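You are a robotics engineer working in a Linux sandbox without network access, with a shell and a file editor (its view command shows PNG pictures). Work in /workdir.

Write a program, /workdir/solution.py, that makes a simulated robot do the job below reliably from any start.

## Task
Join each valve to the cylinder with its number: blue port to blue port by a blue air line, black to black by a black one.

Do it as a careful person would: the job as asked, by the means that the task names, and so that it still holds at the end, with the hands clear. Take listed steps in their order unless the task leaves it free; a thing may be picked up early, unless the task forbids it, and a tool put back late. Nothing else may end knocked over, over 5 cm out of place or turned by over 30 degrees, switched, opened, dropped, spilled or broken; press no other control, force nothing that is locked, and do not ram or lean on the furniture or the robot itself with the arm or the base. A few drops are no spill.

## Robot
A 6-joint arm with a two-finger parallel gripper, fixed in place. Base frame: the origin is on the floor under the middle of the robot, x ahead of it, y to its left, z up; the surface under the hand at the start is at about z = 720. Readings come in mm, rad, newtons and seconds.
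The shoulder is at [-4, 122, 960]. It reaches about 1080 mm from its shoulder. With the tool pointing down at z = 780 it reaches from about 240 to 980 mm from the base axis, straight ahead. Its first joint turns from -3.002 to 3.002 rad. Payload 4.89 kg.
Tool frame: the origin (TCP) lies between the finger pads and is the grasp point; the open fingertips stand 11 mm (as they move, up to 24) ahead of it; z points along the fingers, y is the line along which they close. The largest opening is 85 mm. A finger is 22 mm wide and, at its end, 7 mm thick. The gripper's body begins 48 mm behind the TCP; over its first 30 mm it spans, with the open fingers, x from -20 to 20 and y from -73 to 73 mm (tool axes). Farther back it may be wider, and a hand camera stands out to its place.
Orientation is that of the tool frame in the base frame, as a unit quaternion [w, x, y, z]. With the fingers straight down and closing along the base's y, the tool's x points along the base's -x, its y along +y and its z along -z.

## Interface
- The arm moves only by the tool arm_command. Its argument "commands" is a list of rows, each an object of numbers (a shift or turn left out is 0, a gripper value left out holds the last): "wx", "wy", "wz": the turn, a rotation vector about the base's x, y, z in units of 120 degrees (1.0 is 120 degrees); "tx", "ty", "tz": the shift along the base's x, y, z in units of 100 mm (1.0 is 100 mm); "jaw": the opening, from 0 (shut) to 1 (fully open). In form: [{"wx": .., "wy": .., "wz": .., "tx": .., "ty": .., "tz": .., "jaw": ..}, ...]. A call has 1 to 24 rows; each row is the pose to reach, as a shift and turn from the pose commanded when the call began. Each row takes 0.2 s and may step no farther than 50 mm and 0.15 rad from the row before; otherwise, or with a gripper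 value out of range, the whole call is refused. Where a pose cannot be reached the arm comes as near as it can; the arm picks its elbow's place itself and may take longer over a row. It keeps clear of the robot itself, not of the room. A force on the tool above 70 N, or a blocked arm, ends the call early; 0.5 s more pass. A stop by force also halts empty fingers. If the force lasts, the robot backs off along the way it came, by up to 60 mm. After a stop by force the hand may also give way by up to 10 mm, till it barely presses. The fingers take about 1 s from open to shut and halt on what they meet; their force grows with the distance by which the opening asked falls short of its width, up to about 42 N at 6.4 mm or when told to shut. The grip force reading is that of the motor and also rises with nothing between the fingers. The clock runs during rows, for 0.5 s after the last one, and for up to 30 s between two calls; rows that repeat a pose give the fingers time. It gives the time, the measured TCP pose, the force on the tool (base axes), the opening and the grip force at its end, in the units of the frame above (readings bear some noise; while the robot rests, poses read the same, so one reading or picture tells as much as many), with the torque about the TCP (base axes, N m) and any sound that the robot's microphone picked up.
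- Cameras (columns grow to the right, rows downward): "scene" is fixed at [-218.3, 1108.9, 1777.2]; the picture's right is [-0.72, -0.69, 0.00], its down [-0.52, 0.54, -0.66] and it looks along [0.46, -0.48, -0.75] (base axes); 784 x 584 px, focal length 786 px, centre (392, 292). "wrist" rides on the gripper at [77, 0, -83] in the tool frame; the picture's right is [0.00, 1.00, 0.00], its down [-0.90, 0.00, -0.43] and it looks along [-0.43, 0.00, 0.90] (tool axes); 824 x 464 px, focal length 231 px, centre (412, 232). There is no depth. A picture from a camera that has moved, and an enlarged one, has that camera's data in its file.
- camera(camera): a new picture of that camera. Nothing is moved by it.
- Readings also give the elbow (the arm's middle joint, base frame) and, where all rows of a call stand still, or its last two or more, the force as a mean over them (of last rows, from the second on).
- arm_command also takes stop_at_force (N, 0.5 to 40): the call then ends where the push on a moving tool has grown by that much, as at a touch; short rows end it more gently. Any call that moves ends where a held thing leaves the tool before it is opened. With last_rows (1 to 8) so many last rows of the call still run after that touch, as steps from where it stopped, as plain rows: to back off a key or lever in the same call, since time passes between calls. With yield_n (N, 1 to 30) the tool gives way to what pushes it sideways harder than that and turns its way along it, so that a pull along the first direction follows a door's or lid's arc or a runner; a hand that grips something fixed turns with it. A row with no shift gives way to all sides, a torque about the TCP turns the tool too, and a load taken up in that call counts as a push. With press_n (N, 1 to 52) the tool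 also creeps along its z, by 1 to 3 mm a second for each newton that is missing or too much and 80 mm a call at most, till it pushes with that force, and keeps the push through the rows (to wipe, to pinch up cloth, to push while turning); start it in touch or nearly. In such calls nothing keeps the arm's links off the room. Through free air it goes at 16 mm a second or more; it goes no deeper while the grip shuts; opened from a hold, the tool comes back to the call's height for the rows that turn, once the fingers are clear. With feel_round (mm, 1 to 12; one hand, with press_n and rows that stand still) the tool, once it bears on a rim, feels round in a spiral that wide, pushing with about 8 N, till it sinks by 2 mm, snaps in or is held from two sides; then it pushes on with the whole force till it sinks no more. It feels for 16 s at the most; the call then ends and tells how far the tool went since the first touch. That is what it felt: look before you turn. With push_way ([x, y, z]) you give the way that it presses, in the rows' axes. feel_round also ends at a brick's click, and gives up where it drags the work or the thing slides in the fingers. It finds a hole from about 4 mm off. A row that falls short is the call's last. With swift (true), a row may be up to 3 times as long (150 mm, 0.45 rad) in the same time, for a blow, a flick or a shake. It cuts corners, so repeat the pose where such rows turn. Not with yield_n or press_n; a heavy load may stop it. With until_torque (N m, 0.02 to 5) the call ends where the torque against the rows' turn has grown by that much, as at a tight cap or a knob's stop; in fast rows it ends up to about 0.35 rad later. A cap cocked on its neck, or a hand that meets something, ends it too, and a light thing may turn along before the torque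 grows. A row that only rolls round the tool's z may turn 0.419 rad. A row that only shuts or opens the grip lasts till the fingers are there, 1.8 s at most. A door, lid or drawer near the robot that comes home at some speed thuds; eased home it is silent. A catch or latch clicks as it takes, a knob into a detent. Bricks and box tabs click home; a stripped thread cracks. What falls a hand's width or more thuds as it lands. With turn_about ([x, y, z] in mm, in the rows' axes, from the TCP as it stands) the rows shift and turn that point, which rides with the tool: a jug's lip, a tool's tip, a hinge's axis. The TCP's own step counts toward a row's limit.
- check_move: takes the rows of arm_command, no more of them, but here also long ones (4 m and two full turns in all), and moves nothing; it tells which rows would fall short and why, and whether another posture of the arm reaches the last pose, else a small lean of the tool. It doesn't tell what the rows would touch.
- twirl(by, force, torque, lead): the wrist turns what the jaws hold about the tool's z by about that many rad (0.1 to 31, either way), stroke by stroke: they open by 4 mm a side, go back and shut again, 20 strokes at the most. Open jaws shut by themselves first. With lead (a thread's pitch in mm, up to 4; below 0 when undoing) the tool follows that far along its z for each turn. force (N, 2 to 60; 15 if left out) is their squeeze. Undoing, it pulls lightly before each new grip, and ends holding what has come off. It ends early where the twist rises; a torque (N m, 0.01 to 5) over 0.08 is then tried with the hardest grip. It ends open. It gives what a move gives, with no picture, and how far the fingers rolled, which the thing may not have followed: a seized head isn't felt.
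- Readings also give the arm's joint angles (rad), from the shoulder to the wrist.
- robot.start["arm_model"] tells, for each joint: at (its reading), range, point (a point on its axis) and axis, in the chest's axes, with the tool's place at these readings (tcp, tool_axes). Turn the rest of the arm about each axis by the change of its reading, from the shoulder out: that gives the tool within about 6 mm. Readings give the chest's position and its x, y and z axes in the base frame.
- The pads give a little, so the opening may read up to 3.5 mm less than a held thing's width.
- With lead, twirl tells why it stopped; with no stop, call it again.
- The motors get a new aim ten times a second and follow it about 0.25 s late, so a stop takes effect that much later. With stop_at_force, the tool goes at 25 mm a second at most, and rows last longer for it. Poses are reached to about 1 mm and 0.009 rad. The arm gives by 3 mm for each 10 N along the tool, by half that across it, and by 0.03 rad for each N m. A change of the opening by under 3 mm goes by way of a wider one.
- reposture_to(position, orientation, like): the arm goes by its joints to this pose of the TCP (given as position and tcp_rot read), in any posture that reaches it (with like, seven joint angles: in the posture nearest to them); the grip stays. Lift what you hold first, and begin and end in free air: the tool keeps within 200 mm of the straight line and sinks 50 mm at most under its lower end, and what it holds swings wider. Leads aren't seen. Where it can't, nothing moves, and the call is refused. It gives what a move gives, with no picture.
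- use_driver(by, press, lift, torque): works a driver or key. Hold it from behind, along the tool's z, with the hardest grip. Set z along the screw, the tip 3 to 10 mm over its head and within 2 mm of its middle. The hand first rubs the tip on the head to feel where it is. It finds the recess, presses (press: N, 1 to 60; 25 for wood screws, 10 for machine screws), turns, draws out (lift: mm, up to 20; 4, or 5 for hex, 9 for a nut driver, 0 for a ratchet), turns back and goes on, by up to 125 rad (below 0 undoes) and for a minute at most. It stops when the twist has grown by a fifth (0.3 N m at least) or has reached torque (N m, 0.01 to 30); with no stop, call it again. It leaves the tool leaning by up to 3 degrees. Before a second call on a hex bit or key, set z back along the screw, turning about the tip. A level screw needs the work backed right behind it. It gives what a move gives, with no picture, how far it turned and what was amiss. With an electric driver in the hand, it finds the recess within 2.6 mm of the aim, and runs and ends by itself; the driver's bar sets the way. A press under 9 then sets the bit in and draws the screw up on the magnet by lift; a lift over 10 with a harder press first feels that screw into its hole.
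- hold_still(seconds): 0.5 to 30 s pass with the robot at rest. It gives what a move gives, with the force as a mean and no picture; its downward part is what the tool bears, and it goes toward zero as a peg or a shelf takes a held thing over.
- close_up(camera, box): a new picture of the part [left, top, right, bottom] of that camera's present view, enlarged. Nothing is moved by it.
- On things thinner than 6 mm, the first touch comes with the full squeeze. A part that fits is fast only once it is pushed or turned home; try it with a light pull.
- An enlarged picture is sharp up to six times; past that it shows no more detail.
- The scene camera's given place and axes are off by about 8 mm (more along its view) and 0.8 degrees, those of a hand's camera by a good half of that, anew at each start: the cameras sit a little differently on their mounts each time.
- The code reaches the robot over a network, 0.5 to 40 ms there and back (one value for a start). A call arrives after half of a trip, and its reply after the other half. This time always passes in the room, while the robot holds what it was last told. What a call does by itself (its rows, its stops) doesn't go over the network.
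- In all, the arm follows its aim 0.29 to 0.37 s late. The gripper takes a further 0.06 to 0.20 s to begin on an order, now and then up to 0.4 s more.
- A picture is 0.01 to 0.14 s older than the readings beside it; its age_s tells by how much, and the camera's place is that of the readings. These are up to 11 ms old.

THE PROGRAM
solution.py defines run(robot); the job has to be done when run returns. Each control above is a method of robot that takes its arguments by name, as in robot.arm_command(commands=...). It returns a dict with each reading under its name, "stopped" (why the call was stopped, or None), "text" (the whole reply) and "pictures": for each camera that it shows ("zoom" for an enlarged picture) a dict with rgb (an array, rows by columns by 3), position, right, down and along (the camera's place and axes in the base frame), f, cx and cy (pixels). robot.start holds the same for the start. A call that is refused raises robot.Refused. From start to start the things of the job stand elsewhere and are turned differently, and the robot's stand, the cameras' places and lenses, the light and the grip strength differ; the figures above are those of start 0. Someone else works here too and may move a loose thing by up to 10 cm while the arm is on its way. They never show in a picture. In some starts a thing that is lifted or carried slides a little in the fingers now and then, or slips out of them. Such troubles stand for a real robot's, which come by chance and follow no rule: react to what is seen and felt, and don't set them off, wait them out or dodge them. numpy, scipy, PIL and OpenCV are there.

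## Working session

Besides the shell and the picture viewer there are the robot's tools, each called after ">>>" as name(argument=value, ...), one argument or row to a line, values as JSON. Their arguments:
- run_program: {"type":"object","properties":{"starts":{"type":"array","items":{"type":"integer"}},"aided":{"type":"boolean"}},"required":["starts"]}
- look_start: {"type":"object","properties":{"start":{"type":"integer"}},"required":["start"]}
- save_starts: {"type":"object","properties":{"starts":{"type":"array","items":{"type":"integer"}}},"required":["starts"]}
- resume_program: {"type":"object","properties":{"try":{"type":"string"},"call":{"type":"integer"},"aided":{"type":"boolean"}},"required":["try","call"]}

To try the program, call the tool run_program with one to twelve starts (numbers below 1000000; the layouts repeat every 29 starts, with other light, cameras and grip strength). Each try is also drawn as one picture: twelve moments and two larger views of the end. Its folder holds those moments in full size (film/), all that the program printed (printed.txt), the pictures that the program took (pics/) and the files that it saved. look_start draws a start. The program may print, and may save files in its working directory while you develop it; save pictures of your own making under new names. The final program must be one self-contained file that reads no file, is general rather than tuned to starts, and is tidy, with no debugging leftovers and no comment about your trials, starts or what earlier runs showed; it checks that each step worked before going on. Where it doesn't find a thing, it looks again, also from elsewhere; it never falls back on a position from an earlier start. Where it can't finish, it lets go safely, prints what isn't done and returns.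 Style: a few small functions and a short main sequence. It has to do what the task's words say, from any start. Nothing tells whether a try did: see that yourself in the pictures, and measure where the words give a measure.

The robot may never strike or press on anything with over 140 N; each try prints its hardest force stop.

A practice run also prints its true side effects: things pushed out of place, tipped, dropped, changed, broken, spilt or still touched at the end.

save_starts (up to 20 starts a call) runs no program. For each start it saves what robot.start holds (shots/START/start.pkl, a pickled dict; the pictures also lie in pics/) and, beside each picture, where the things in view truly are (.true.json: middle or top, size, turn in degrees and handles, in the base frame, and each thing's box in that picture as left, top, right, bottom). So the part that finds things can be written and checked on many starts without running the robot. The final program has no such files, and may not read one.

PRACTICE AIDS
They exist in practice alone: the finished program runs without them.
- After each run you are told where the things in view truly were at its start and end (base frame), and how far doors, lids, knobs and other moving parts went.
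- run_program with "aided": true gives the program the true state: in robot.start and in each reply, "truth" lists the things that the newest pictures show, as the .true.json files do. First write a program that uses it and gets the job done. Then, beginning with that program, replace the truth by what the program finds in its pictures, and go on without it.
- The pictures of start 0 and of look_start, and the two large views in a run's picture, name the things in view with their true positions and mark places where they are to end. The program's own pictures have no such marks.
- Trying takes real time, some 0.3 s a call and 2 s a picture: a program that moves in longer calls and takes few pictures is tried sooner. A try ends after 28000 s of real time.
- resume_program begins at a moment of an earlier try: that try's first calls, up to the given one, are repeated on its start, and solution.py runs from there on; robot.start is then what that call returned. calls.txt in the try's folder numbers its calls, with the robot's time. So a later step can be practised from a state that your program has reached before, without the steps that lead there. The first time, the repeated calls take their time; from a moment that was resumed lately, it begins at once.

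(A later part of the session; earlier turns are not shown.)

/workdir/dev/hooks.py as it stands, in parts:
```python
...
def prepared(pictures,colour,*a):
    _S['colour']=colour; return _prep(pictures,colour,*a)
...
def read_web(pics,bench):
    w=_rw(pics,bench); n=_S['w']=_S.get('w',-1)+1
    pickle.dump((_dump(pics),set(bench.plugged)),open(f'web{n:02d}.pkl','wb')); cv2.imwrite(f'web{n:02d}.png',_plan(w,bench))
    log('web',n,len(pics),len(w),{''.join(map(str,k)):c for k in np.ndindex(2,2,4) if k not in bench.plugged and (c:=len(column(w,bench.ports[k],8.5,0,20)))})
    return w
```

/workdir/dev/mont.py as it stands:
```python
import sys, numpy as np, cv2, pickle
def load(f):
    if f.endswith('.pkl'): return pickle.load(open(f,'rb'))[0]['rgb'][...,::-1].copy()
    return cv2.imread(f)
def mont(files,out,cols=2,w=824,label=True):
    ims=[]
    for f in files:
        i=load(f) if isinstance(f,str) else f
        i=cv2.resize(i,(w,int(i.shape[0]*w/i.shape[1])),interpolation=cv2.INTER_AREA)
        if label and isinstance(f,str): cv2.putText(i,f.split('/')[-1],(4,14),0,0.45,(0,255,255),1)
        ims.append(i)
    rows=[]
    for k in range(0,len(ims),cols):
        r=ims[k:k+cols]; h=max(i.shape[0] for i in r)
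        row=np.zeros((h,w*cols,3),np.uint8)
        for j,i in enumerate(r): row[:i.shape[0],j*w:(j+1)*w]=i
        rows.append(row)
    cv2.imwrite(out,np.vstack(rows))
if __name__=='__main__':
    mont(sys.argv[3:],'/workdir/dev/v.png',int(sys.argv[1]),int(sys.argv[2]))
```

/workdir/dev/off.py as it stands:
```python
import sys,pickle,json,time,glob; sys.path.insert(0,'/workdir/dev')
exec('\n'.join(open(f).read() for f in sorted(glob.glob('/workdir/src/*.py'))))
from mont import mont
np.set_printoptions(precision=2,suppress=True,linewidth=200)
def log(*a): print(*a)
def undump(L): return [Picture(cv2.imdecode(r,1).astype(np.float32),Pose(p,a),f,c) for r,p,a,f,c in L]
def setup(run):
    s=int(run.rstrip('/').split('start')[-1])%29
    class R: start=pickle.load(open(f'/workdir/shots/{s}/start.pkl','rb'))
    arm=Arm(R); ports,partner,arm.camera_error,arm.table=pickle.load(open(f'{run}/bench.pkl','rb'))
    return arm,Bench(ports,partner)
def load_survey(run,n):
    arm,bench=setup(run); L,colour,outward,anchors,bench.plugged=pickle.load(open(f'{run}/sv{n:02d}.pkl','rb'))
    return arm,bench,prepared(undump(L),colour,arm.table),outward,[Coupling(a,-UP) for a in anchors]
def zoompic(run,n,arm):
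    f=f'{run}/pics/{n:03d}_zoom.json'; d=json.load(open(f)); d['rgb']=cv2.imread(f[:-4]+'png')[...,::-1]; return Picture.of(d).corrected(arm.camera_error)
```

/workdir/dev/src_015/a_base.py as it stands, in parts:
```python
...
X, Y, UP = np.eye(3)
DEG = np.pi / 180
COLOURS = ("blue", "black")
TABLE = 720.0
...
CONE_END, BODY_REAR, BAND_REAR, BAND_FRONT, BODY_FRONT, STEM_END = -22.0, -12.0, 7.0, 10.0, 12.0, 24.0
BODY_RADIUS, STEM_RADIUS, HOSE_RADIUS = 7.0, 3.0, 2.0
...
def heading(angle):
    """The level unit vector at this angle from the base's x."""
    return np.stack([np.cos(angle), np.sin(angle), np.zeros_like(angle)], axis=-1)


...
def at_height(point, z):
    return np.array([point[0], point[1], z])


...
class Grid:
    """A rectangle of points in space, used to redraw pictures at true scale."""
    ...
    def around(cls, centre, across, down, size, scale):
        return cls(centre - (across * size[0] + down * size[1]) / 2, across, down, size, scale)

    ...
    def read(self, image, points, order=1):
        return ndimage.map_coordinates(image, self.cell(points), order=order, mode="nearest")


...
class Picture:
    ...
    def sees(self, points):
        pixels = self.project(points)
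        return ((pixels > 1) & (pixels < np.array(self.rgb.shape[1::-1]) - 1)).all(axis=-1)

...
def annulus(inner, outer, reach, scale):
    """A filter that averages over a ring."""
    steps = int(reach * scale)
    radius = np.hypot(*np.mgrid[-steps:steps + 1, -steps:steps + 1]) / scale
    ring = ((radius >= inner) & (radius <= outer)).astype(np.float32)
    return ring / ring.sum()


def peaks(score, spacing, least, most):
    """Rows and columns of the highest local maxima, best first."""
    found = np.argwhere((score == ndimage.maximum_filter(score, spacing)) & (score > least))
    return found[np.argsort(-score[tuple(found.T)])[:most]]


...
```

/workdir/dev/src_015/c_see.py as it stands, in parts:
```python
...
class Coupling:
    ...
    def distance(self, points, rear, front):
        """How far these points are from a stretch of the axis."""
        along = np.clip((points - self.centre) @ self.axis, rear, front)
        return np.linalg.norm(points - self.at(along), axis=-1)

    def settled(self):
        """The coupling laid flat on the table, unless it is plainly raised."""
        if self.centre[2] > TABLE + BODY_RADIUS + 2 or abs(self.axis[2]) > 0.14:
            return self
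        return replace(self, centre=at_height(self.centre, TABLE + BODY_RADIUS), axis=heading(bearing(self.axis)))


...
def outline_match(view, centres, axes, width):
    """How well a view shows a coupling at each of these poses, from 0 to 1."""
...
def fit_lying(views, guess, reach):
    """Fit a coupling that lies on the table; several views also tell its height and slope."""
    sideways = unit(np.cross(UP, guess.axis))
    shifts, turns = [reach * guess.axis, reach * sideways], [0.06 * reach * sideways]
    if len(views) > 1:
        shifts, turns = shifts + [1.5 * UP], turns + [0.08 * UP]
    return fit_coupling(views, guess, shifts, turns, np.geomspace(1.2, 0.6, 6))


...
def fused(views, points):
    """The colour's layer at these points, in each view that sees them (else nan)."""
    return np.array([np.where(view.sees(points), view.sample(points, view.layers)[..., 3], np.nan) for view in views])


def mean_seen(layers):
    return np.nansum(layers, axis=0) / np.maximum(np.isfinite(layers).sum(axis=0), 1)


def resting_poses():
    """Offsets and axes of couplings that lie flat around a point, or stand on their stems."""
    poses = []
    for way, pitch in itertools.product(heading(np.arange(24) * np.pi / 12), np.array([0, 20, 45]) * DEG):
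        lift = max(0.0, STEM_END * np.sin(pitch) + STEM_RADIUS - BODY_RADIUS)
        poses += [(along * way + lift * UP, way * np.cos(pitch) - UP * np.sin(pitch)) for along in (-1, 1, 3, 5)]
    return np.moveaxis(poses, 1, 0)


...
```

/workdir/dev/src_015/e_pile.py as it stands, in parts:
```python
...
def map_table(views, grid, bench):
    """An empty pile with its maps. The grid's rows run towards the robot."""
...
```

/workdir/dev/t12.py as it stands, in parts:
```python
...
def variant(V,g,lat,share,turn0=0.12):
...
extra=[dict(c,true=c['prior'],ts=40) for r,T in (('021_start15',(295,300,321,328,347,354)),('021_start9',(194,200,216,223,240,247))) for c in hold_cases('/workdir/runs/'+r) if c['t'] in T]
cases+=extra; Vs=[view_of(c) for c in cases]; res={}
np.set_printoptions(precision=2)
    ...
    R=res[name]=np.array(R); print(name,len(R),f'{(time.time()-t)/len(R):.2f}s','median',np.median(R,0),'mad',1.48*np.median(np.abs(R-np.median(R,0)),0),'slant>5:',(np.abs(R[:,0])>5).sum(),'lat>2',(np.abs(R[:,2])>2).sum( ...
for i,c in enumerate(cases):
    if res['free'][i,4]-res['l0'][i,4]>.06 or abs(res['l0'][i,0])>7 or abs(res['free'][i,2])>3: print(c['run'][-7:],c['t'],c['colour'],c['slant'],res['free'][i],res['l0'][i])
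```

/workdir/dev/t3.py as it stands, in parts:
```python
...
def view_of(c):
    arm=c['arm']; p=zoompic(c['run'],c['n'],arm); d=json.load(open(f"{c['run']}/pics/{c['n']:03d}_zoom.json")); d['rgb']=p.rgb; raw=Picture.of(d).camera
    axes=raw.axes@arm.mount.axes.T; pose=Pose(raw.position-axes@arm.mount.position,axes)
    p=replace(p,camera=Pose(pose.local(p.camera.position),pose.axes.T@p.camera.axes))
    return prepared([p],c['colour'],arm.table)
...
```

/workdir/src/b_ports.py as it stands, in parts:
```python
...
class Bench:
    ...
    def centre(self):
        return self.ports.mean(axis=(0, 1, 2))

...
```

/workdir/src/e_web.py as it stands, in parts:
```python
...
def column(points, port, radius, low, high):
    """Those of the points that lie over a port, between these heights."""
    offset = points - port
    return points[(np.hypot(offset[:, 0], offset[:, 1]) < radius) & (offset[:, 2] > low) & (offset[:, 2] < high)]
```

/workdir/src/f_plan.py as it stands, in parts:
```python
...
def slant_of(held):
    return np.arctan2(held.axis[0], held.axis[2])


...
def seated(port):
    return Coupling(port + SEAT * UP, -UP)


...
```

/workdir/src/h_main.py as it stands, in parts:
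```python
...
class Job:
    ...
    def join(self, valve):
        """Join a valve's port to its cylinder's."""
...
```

```bash
cd /workdir; python3 - <<'E'
s=open('dev/t12.py').read()
a=s.index("cases+=extra"); b=s.index("for i,c in enumerate(cases)")
s=s[:a]+'''cases+=extra; VAR=dict(free=(2,0),l0=(0,0),l0s=(0,.6),l3=(.3,0),l3s=(.3,.6)); res={k:[] for k in VAR}
np.set_printoptions(precision=2)
for c in cases:
    V=view_of(c)
    for name,args in VAR.items():
        p=Coupling(c['prior'],ax(c['slant'])); f,cl=variant(V,p,*args); d=f.centre-c['true']
        res[name].append([slant_of(f)/DEG-c['slant'],d@p.axis,d@np.cross(Y,p.axis),d[1],cl])
for name in VAR:
    R=res[name]=np.array(res[name]); print(name,len(R),'median',np.median(R,0),'mad',1.48*np.median(np.abs(R-np.median(R,0)),0),'slant>5:',(np.abs(R[:,0])>5).sum(),'lat>2',(np.abs(R[:,2])>2).sum(),'ax>2.5',(np.abs(R[:,1])>2.5).sum())
'''+s[b:]
open('dev/t12.py','w').write(s)
E
time python3 dev/t12.py
```

```text
free 304 median [ 0.56  0.18 -0.17 -0.13  0.5 ] mad [3.05 0.72 0.84 0.34 0.05] slant>5: 43 lat>2 20 ax>2.5 20
l0 304 median [-0.75 -0.17  0.44 -0.14  0.49] mad [2.25 0.67 0.66 0.36 0.05] slant>5: 45 lat>2 6 ax>2.5 14
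l0s 304 median [-0.3  -0.18  0.43 -0.16  0.49] mad [0.95 0.67 0.65 0.37 0.05] slant>5: 12 lat>2 6 ax>2.5 14
l3 304 median [-0.58 -0.12  0.3  -0.14  0.5 ] mad [2.28 0.67 0.66 0.33 0.05] slant>5: 38 lat>2 4 ax>2.5 15
l3s 304 median [-0.23 -0.11  0.3  -0.16  0.5 ] mad [0.96 0.63 0.66 0.36 0.05] slant>5: 9 lat>2 4 ax>2.5 16
start10 283 black 32.0 [ 4.24  2.66 -1.43 -0.12  0.55] [ 0.86  1.72  0.37 -0.08  0.49]
start10 393 black 40.0 [-6.6   1.59 -3.66 -1.22  0.5 ] [-5.98  0.88 -1.29 -1.24  0.47]
start17 108 black 32.0 [ 0.86  0.5  -1.    0.05  0.52] [ 5.94 -0.18  0.99  0.13  0.45]
start17 866 black 32.0 [ 3.65 -0.23 -0.4   0.09  0.42] [ 3.2  -1.06  1.66 -0.14  0.34]
start17 1142 blue 32.0 [ 5.11  0.78 -2.32 -0.16  0.57] [-1.33 -0.71  0.35  0.06  0.5 ]
start17 1285 blue 32.0 [ 2.53  0.22 -1.62  0.07  0.6 ] [ 0.89 -0.7   0.31  0.22  0.54]
start21 388 black 32.0 [-0.85 -0.15  0.12 -0.27  0.56] [-1.9  -0.71  1.18 -0.42  0.49]
start21 803 blue 40.0 [ 8.14  0.42  0.01 -0.01  0.55] [ 8.33  0.32  0.45 -0.08  0.55]
start25 312 black 32.0 [ 5.95 -0.67 -0.41 -0.54  0.49] [ 7.18 -0.84  0.2  -0.55  0.48]
start25 1304 blue 32.0 [ 0.39 -0.18  0.06  0.17  0.42] [ 5.65 -0.05  1.26  0.07  0.33]
start15 542 black 40.0 [ 7.23 -1.66  0.54  0.22  0.51] [ 7.16 -1.71  0.7   0.23  0.51]
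start15 641 black 32.0 [ 4.16  0.18 -0.44  0.26  0.47] [ 2.9  -0.75  1.69  0.21  0.39]
start15 648 black 32.0 [-2.37 -1.06  1.72  0.42  0.49] [10.59 -0.29  1.69  0.52  0.42]
start15 915 black 32.0 [ 4.03  0.18 -0.01  0.24  0.5 ] [ 5.68 -0.5   1.81  0.14  0.44]
start15 996 black 32.0 [-0.42  1.8  -3.82  0.71  0.51] [-1.86 -0.25  0.49  0.48  0.49]
start22 163 black 48.0 [ 3.32  0.39 -3.26 -0.13  0.54] [ 0.2  -0.23  0.64 -0.08  0.49]
start22 168 black 48.0 [-1.64 -0.05 -3.81 -0.19  0.5 ] [-1.93 -0.5   0.64 -0.08  0.45]
_start7 385 black 32.0 [14.18  0.24 -0.63 -0.04  0.5 ] [14.07  0.13 -0.42 -0.06  0.5 ]
_start7 391 black 32.0 [14.56  0.17 -0.48 -0.1   0.52] [16.51  0.25 -0.26 -0.08  0.5 ]
_start7 719 blue 32.0 [ 8.99  2.05 -0.1  -0.7   0.51] [ 9.32  1.93  0.18 -0.71  0.52]
_start9 168 black 40.0 [ 0.81  0.82 -4.51 -0.5   0.48] [-2.63 -0.87  0.86 -0.7   0.46]
_start9 558 black 32.0 [11.4  -0.22  0.12 -0.14  0.43] [11.77 -1.74  4.16 -0.21  0.39]
_start9 564 black 32.0 [12.48  0.09 -0.48  0.31  0.46] [16.52 -1.34  4.16 -0.28  0.39]
_start9 678 black 32.0 [ 5.69  0.22 -0.56 -0.22  0.43] [ 9.2  -0.15  0.93 -0.17  0.38]
_start9 743 black 32.0 [ 0.35 -0.04 -0.38  0.47  0.44] [8.93 0.19 0.34 0.51 0.42]
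_start9 981 blue 32.0 [ 8.55 -0.29  0.42 -0.13  0.53] [ 8.27 -0.48  0.92 -0.14  0.52]
_start9 987 blue 32.0 [ 8.43 -0.26  0.3  -0.15  0.51] [ 8.77 -0.44  0.89 -0.07  0.5 ]
start15 833 black 40.0 [6.53 0.05 0.51 0.21 0.51] [ 3.93  0.5  -2.16  0.18  0.42]
start15 1012 black 32.0 [ 5.06  0.65 -0.96 -0.19  0.44] [ 9.68  0.15  1.05 -0.16  0.4 ]
_start9 927 black 40.0 [-2.66  0.23 -3.22 -0.66  0.48] [ 1.27 -0.64  0.7  -0.73  0.45]
start15 321 black 40.0 [-0.81  0.87 -4.16  0.4   0.51] [-2.87 -0.48 -0.01  0.44  0.47]
start15 347 black 40.0 [-0.93  0.83 -4.4   0.42  0.45] [-2.77 -0.57 -0.    0.47  0.42]
start15 354 black 40.0 [ 7.01  0.41 -0.71  0.41  0.42] [ 7.1   0.2  -0.    0.39  0.41]
real	3m6.660s
user	3m7.800s
sys	0m0.966s
```

```bash
cd /workdir; cat > dev/t13.py <<'E'
exec(open('/workdir/dev/off.py').read())
def load_web(run,n):
    arm,bench=setup(run); bench.bare=undump(pickle.load(open(f'{run}/web00.pkl','rb'))[0])
    L,bench.plugged=pickle.load(open(f'{run}/web{n:02d}.pkl','rb')); P=undump(L); bench.web=read_web(P,bench); return arm,bench,P
if __name__=='__main__':
  np.set_printoptions(precision=2)
  for spec in sys.argv[1:]:
    run,n=spec.split(':'); arm,bench,P=load_web('/workdir/runs/'+run,int(n)); V=[prepared(P,c,arm.table) for c in COLOURS]
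    for inn in (True,False):
      row=[]
      for key in np.ndindex(2,2,4):
        if (key in bench.plugged)!=inn: continue
        s=seated(bench.ports[key]); dz=np.arange(-3,12,.5); sc=np.mean([outline_match(v,s.centre+dz[:,None]*UP,np.tile(-UP,(len(dz),1)),1.0) for v in V[key[1]]],axis=0)
        row.append(f'{len(column(bench.web,bench.ports[key],5,10,23))}/{sc.max():.2f}@{dz[sc.argmax()]:.1f}')
      print(spec,inn,*row)
E
python3 dev/t13.py 021_start7:4 021_start7:9 021_start15:4 021_start15:10 021_start9:4 021_start9:8; python3 dev/mont.py 3 600 runs/021_start9/web0[345].png runs/021_start15/web0[14].png runs/021_start7/web04.png
```

```text
021_start7:4 True 19/0.42@2.0 27/0.42@1.5 35/0.42@1.5 29/0.43@1.5 63/0.40@2.0 67/0.38@1.5 67/0.37@1.5 24/0.40@1.5
021_start7:4 False 0/0.25@-3.0 0/0.28@8.0 0/0.26@6.5 0/0.25@-3.0 0/0.27@9.5 0/0.26@5.5 0/0.27@6.0 0/0.28@9.5
021_start7:9 True 22/0.40@2.0 29/0.40@1.5 35/0.41@1.5 20/0.39@2.0 56/0.39@2.0 62/0.33@1.5 102/0.35@1.5 58/0.40@1.5
021_start7:9 False 0/0.25@-3.0 0/0.27@8.0 0/0.26@5.5 0/0.24@-3.0 0/0.26@9.0 0/0.26@7.5 0/0.27@7.5 0/0.30@8.0
021_start15:4 True 40/0.43@1.0 53/0.43@1.0 54/0.44@1.5 27/0.43@2.0 40/0.45@2.0 64/0.39@2.0 31/0.42@1.0 26/0.39@1.5
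021_start15:4 False 0/0.26@-3.0 0/0.25@-3.0 0/0.27@-3.0 0/0.26@6.5 0/0.24@-3.0 0/0.25@9.0 0/0.30@8.5 0/0.25@6.0
021_start15:10 True 34/0.47@1.5 50/0.44@1.0 45/0.45@1.5 45/0.39@0.0 50/0.46@1.5 43/0.48@1.0 51/0.39@1.5 20/0.45@1.0
021_start15:10 False 0/0.27@-3.0 0/0.26@-3.0 0/0.28@-3.0 0/0.26@6.0 0/0.24@-3.0 0/0.25@-3.0 0/0.29@7.0 0/0.25@9.0
021_start9:4 True 18/0.42@2.0 40/0.41@1.5 35/0.43@2.0 20/0.38@2.5 65/0.38@2.0 79/0.34@2.5 62/0.34@2.0 39/0.35@1.5
021_start9:4 False 0/0.26@-3.0 0/0.27@5.5 0/0.28@-3.0 0/0.25@-3.0 0/0.23@5.5 0/0.28@7.5 0/0.27@6.0 0/0.28@4.0
021_start9:8 True 19/0.42@1.5 38/0.40@2.0 41/0.42@2.0 20/0.41@2.5 43/0.36@1.0 68/0.38@2.0 51/0.37@2.5 50/0.39@2.0
021_start9:8 False 0/0.25@7.0 0/0.27@5.5 0/0.28@-3.0 0/0.24@7.5 0/0.24@8.5 2/0.28@4.5 0/0.28@6.0 0/0.26@9.0
```

View /workdir/dev/v.png

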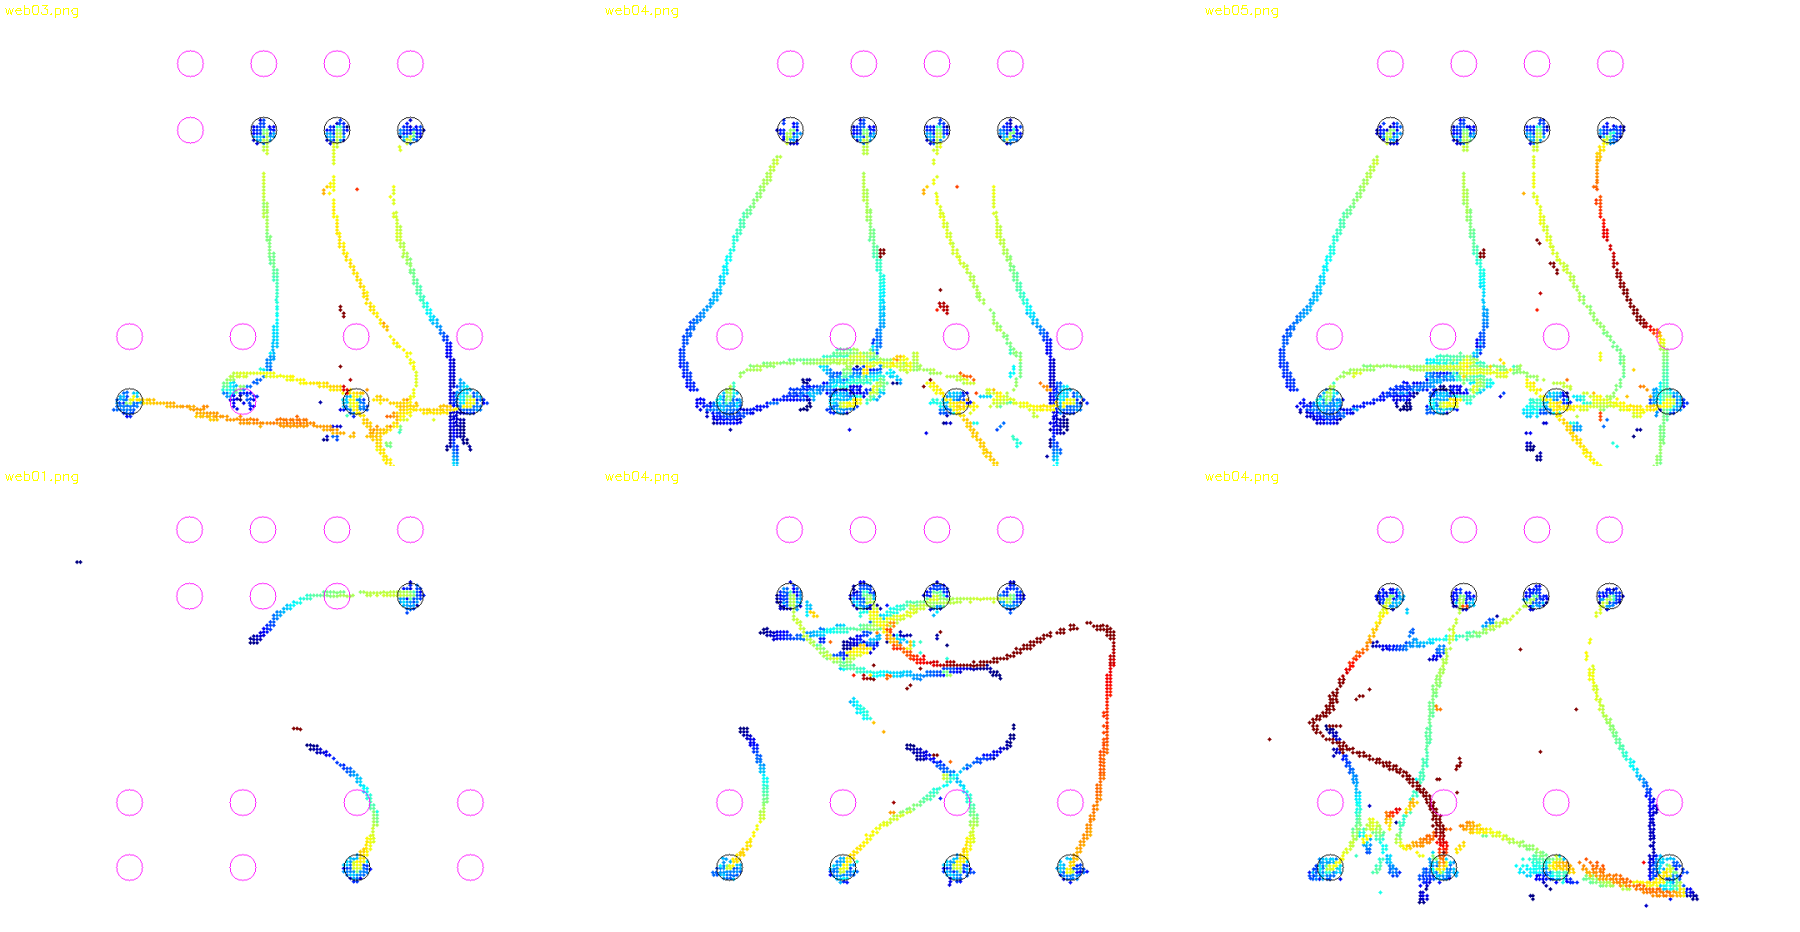

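```bash
cd /workdir; python3 - <<'E'
s=open('src/c_see.py').read()
s=s[:s.index('def resting_poses')]+'''def rough_poses(height):
    """Offsets and axes that a coupling may have whose body is found this high over the table."""
    poses = []
    for way, pitch in itertools.product(heading(np.arange(24) * np.pi / 12), np.array([-45, -20, 0, 20, 45, 65]) * DEG):
        axis = way * np.cos(pitch) - UP * np.sin(pitch)
        poses += [(along * axis, axis) for along in (-1, 1, 3, 5) if height + min(STEM_END * axis[2], CONE_END * -axis[2]) > -2]
    return np.moveaxis(poses, 1, 0)


def find_couplings(views, grid, region):
    """All couplings of the views' colour that rest on this region of the table, or are held over it by hoses."""
    points = grid.points() + np.arange(BODY_RADIUS, 56, 8)[:, None, None, None] * UP
    pattern = annulus(0, 6, 18, grid.scale) - 0.7 * annulus(12, 18, 18, grid.scale)
    blob = np.array([cv2.filter2D(mean_seen(fused(views, level)).astype(np.float32), -1, pattern) * region for level in points])
    candidates = []
    for point in points[tuple(peaks(blob, (3, 9, 9), 0.3, 30).T)]:
        offsets, axes = rough_poses(point[2] - TABLE)
        seeing = [view for view in views if view.sees(point + 20 * axes).all()]
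        if len(seeing) >= (2 if point[2] < TABLE + 10 else 3):
            score = np.mean([outline_match(view, point + offsets, axes, 1.4) for view in seeing], axis=0)
            candidates.append((score.max(), seeing, Coupling(point + offsets[score.argmax()], axes[score.argmax()])))
    couplings = []
    for score, seeing, guess in sorted(candidates, key=lambda candidate: -candidate[0]):
        if score > 0.2 and all(other.distance(guess.centre, CONE_END, STEM_END) > 8 for other in couplings):
            found = fit_lying(seeing, guess, 1.5)
            if found.clarity > 0.32 and all(np.linalg.norm(found.centre - other.centre) > 11 for other in couplings):
                couplings.append(found.settled())
    return couplings
'''
s=s.replace("[1.5 * UP], turns + [0.08 * UP]","[2.0 * UP], turns + [0.1 * UP]")
open('src/c_see.py','w').write(s)
E
cat > dev/t14.py <<'E'
exec(open('/workdir/dev/off.py').read())
old={}; exec('\n'.join(open(f).read() for f in sorted(glob.glob('/workdir/dev/src_015/[abc]*.py'))),globals().copy() if 0 else old)
for spec in sys.argv[1:]:
    run,ns=spec.split(':')
    for n in ns.split(','):
        arm,bench,V,outward,anchors=load_survey('/workdir/runs/'+run,int(n))
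        grid = Grid.around(at_height(bench.centre + 290 * outward, TABLE), bench.along, bench.across, (640, 700), 1.0)
        pile = map_table(V, grid, bench); region=(ndimage.minimum_filter(pile.fixed, 15) == 0) & ((grid.points() - bench.centre) @ outward > 60)
        t=time.time(); A=old['find_couplings'](V,grid,region); t1=time.time(); B=find_couplings(V,grid,region); t2=time.time()
        f=lambda c:f'({(c.centre-bench.centre)@bench.along:.0f},{(c.centre-bench.centre)@bench.across:.0f},h{c.centre[2]-TABLE:.0f},p{np.arcsin(c.axis[2])/DEG:.0f},{c.clarity:.2f})'
        new=lambda A,B:[f(c) for c in B if all(np.linalg.norm(c.centre-a.centre)>3 for a in A)]
        print(run,n,len(V),len(A),len(B),f'{t1-t:.1f}s {t2-t1:.1f}s','lost',*new(B,A),'gained',*new(A,B))
E
python3 dev/t14.py 015_start15:0,1,11,12,14,16,18 015_start22:0,6,8,9,11 015_start9:0,5,9 021_start15:0,2,3
```

```text
015_start15 0 6 8 8 2.3s 4.7s lost gained
015_start15 1 6 7 7 2.2s 4.4s lost gained
015_start15 11 6 2 2 1.7s 3.4s lost gained
015_start15 12 6 1 1 1.4s 3.1s lost gained
015_start15 14 6 1 1 1.4s 3.1s lost gained
015_start15 16 6 1 1 1.8s 2.7s lost gained
015_start15 18 6 1 2 1.5s 3.1s lost gained (-261,-32,h16,p13,0.44)
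015_start22 0 6 8 8 2.1s 3.9s lost gained
015_start22 6 6 6 7 2.5s 5.0s lost gained (269,121,h13,p-23,0.40)
015_start22 8 6 6 7 2.6s 5.2s lost gained (270,101,h17,p-33,0.32)
015_start22 9 10 6 7 3.8s 7.4s lost gained (270,101,h16,p-28,0.34)
015_start22 11 6 5 5 1.5s 3.7s lost gained
015_start9 0 6 8 8 2.4s 4.5s lost gained
015_start9 5 6 1 1 1.3s 2.9s lost gained
015_start9 9 6 4 4 1.3s 3.4s lost gained
021_start15 0 6 8 8 2.2s 3.8s lost gained
021_start15 2 6 7 7 2.4s 4.0s lost gained
021_start15 3 6 7 7 2.1s 3.9s lost gained
```

```bash
cd /workdir; cat > dev/t15.py <<'E'
exec(open('/workdir/dev/off.py').read())
ims=[]
for n in (11,12,14,16):
    arm,bench,V,outward,anchors=load_survey('/workdir/runs/015_start15',n)
    ims+=[V[k].rgb[...,::-1].astype(np.uint8) for k in (0,1,2)]
mont(ims,'/workdir/dev/v.png',3,600)
E
python3 dev/t15.py; grep -E "survey (9|1[0-8]) " runs/015_start15/log.txt | cut -c1-150
```

```text
955 survey 9 5s black (0.42,0.00 0.63/0.43 b0.0)
1033 survey 10 3s black (0.52,- 0.45/0.00 b0.0)
1144 survey 11 3s black (0.44,- 0.42/0.00 b0.0)
1229 survey 12 2s black 
1240 survey 13 4s black 
1333 survey 14 2s black 
1345 survey 15 4s black 
1435 survey 16 2s black 
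1446 survey 17 4s black 
1501 survey 18 2s black 
```

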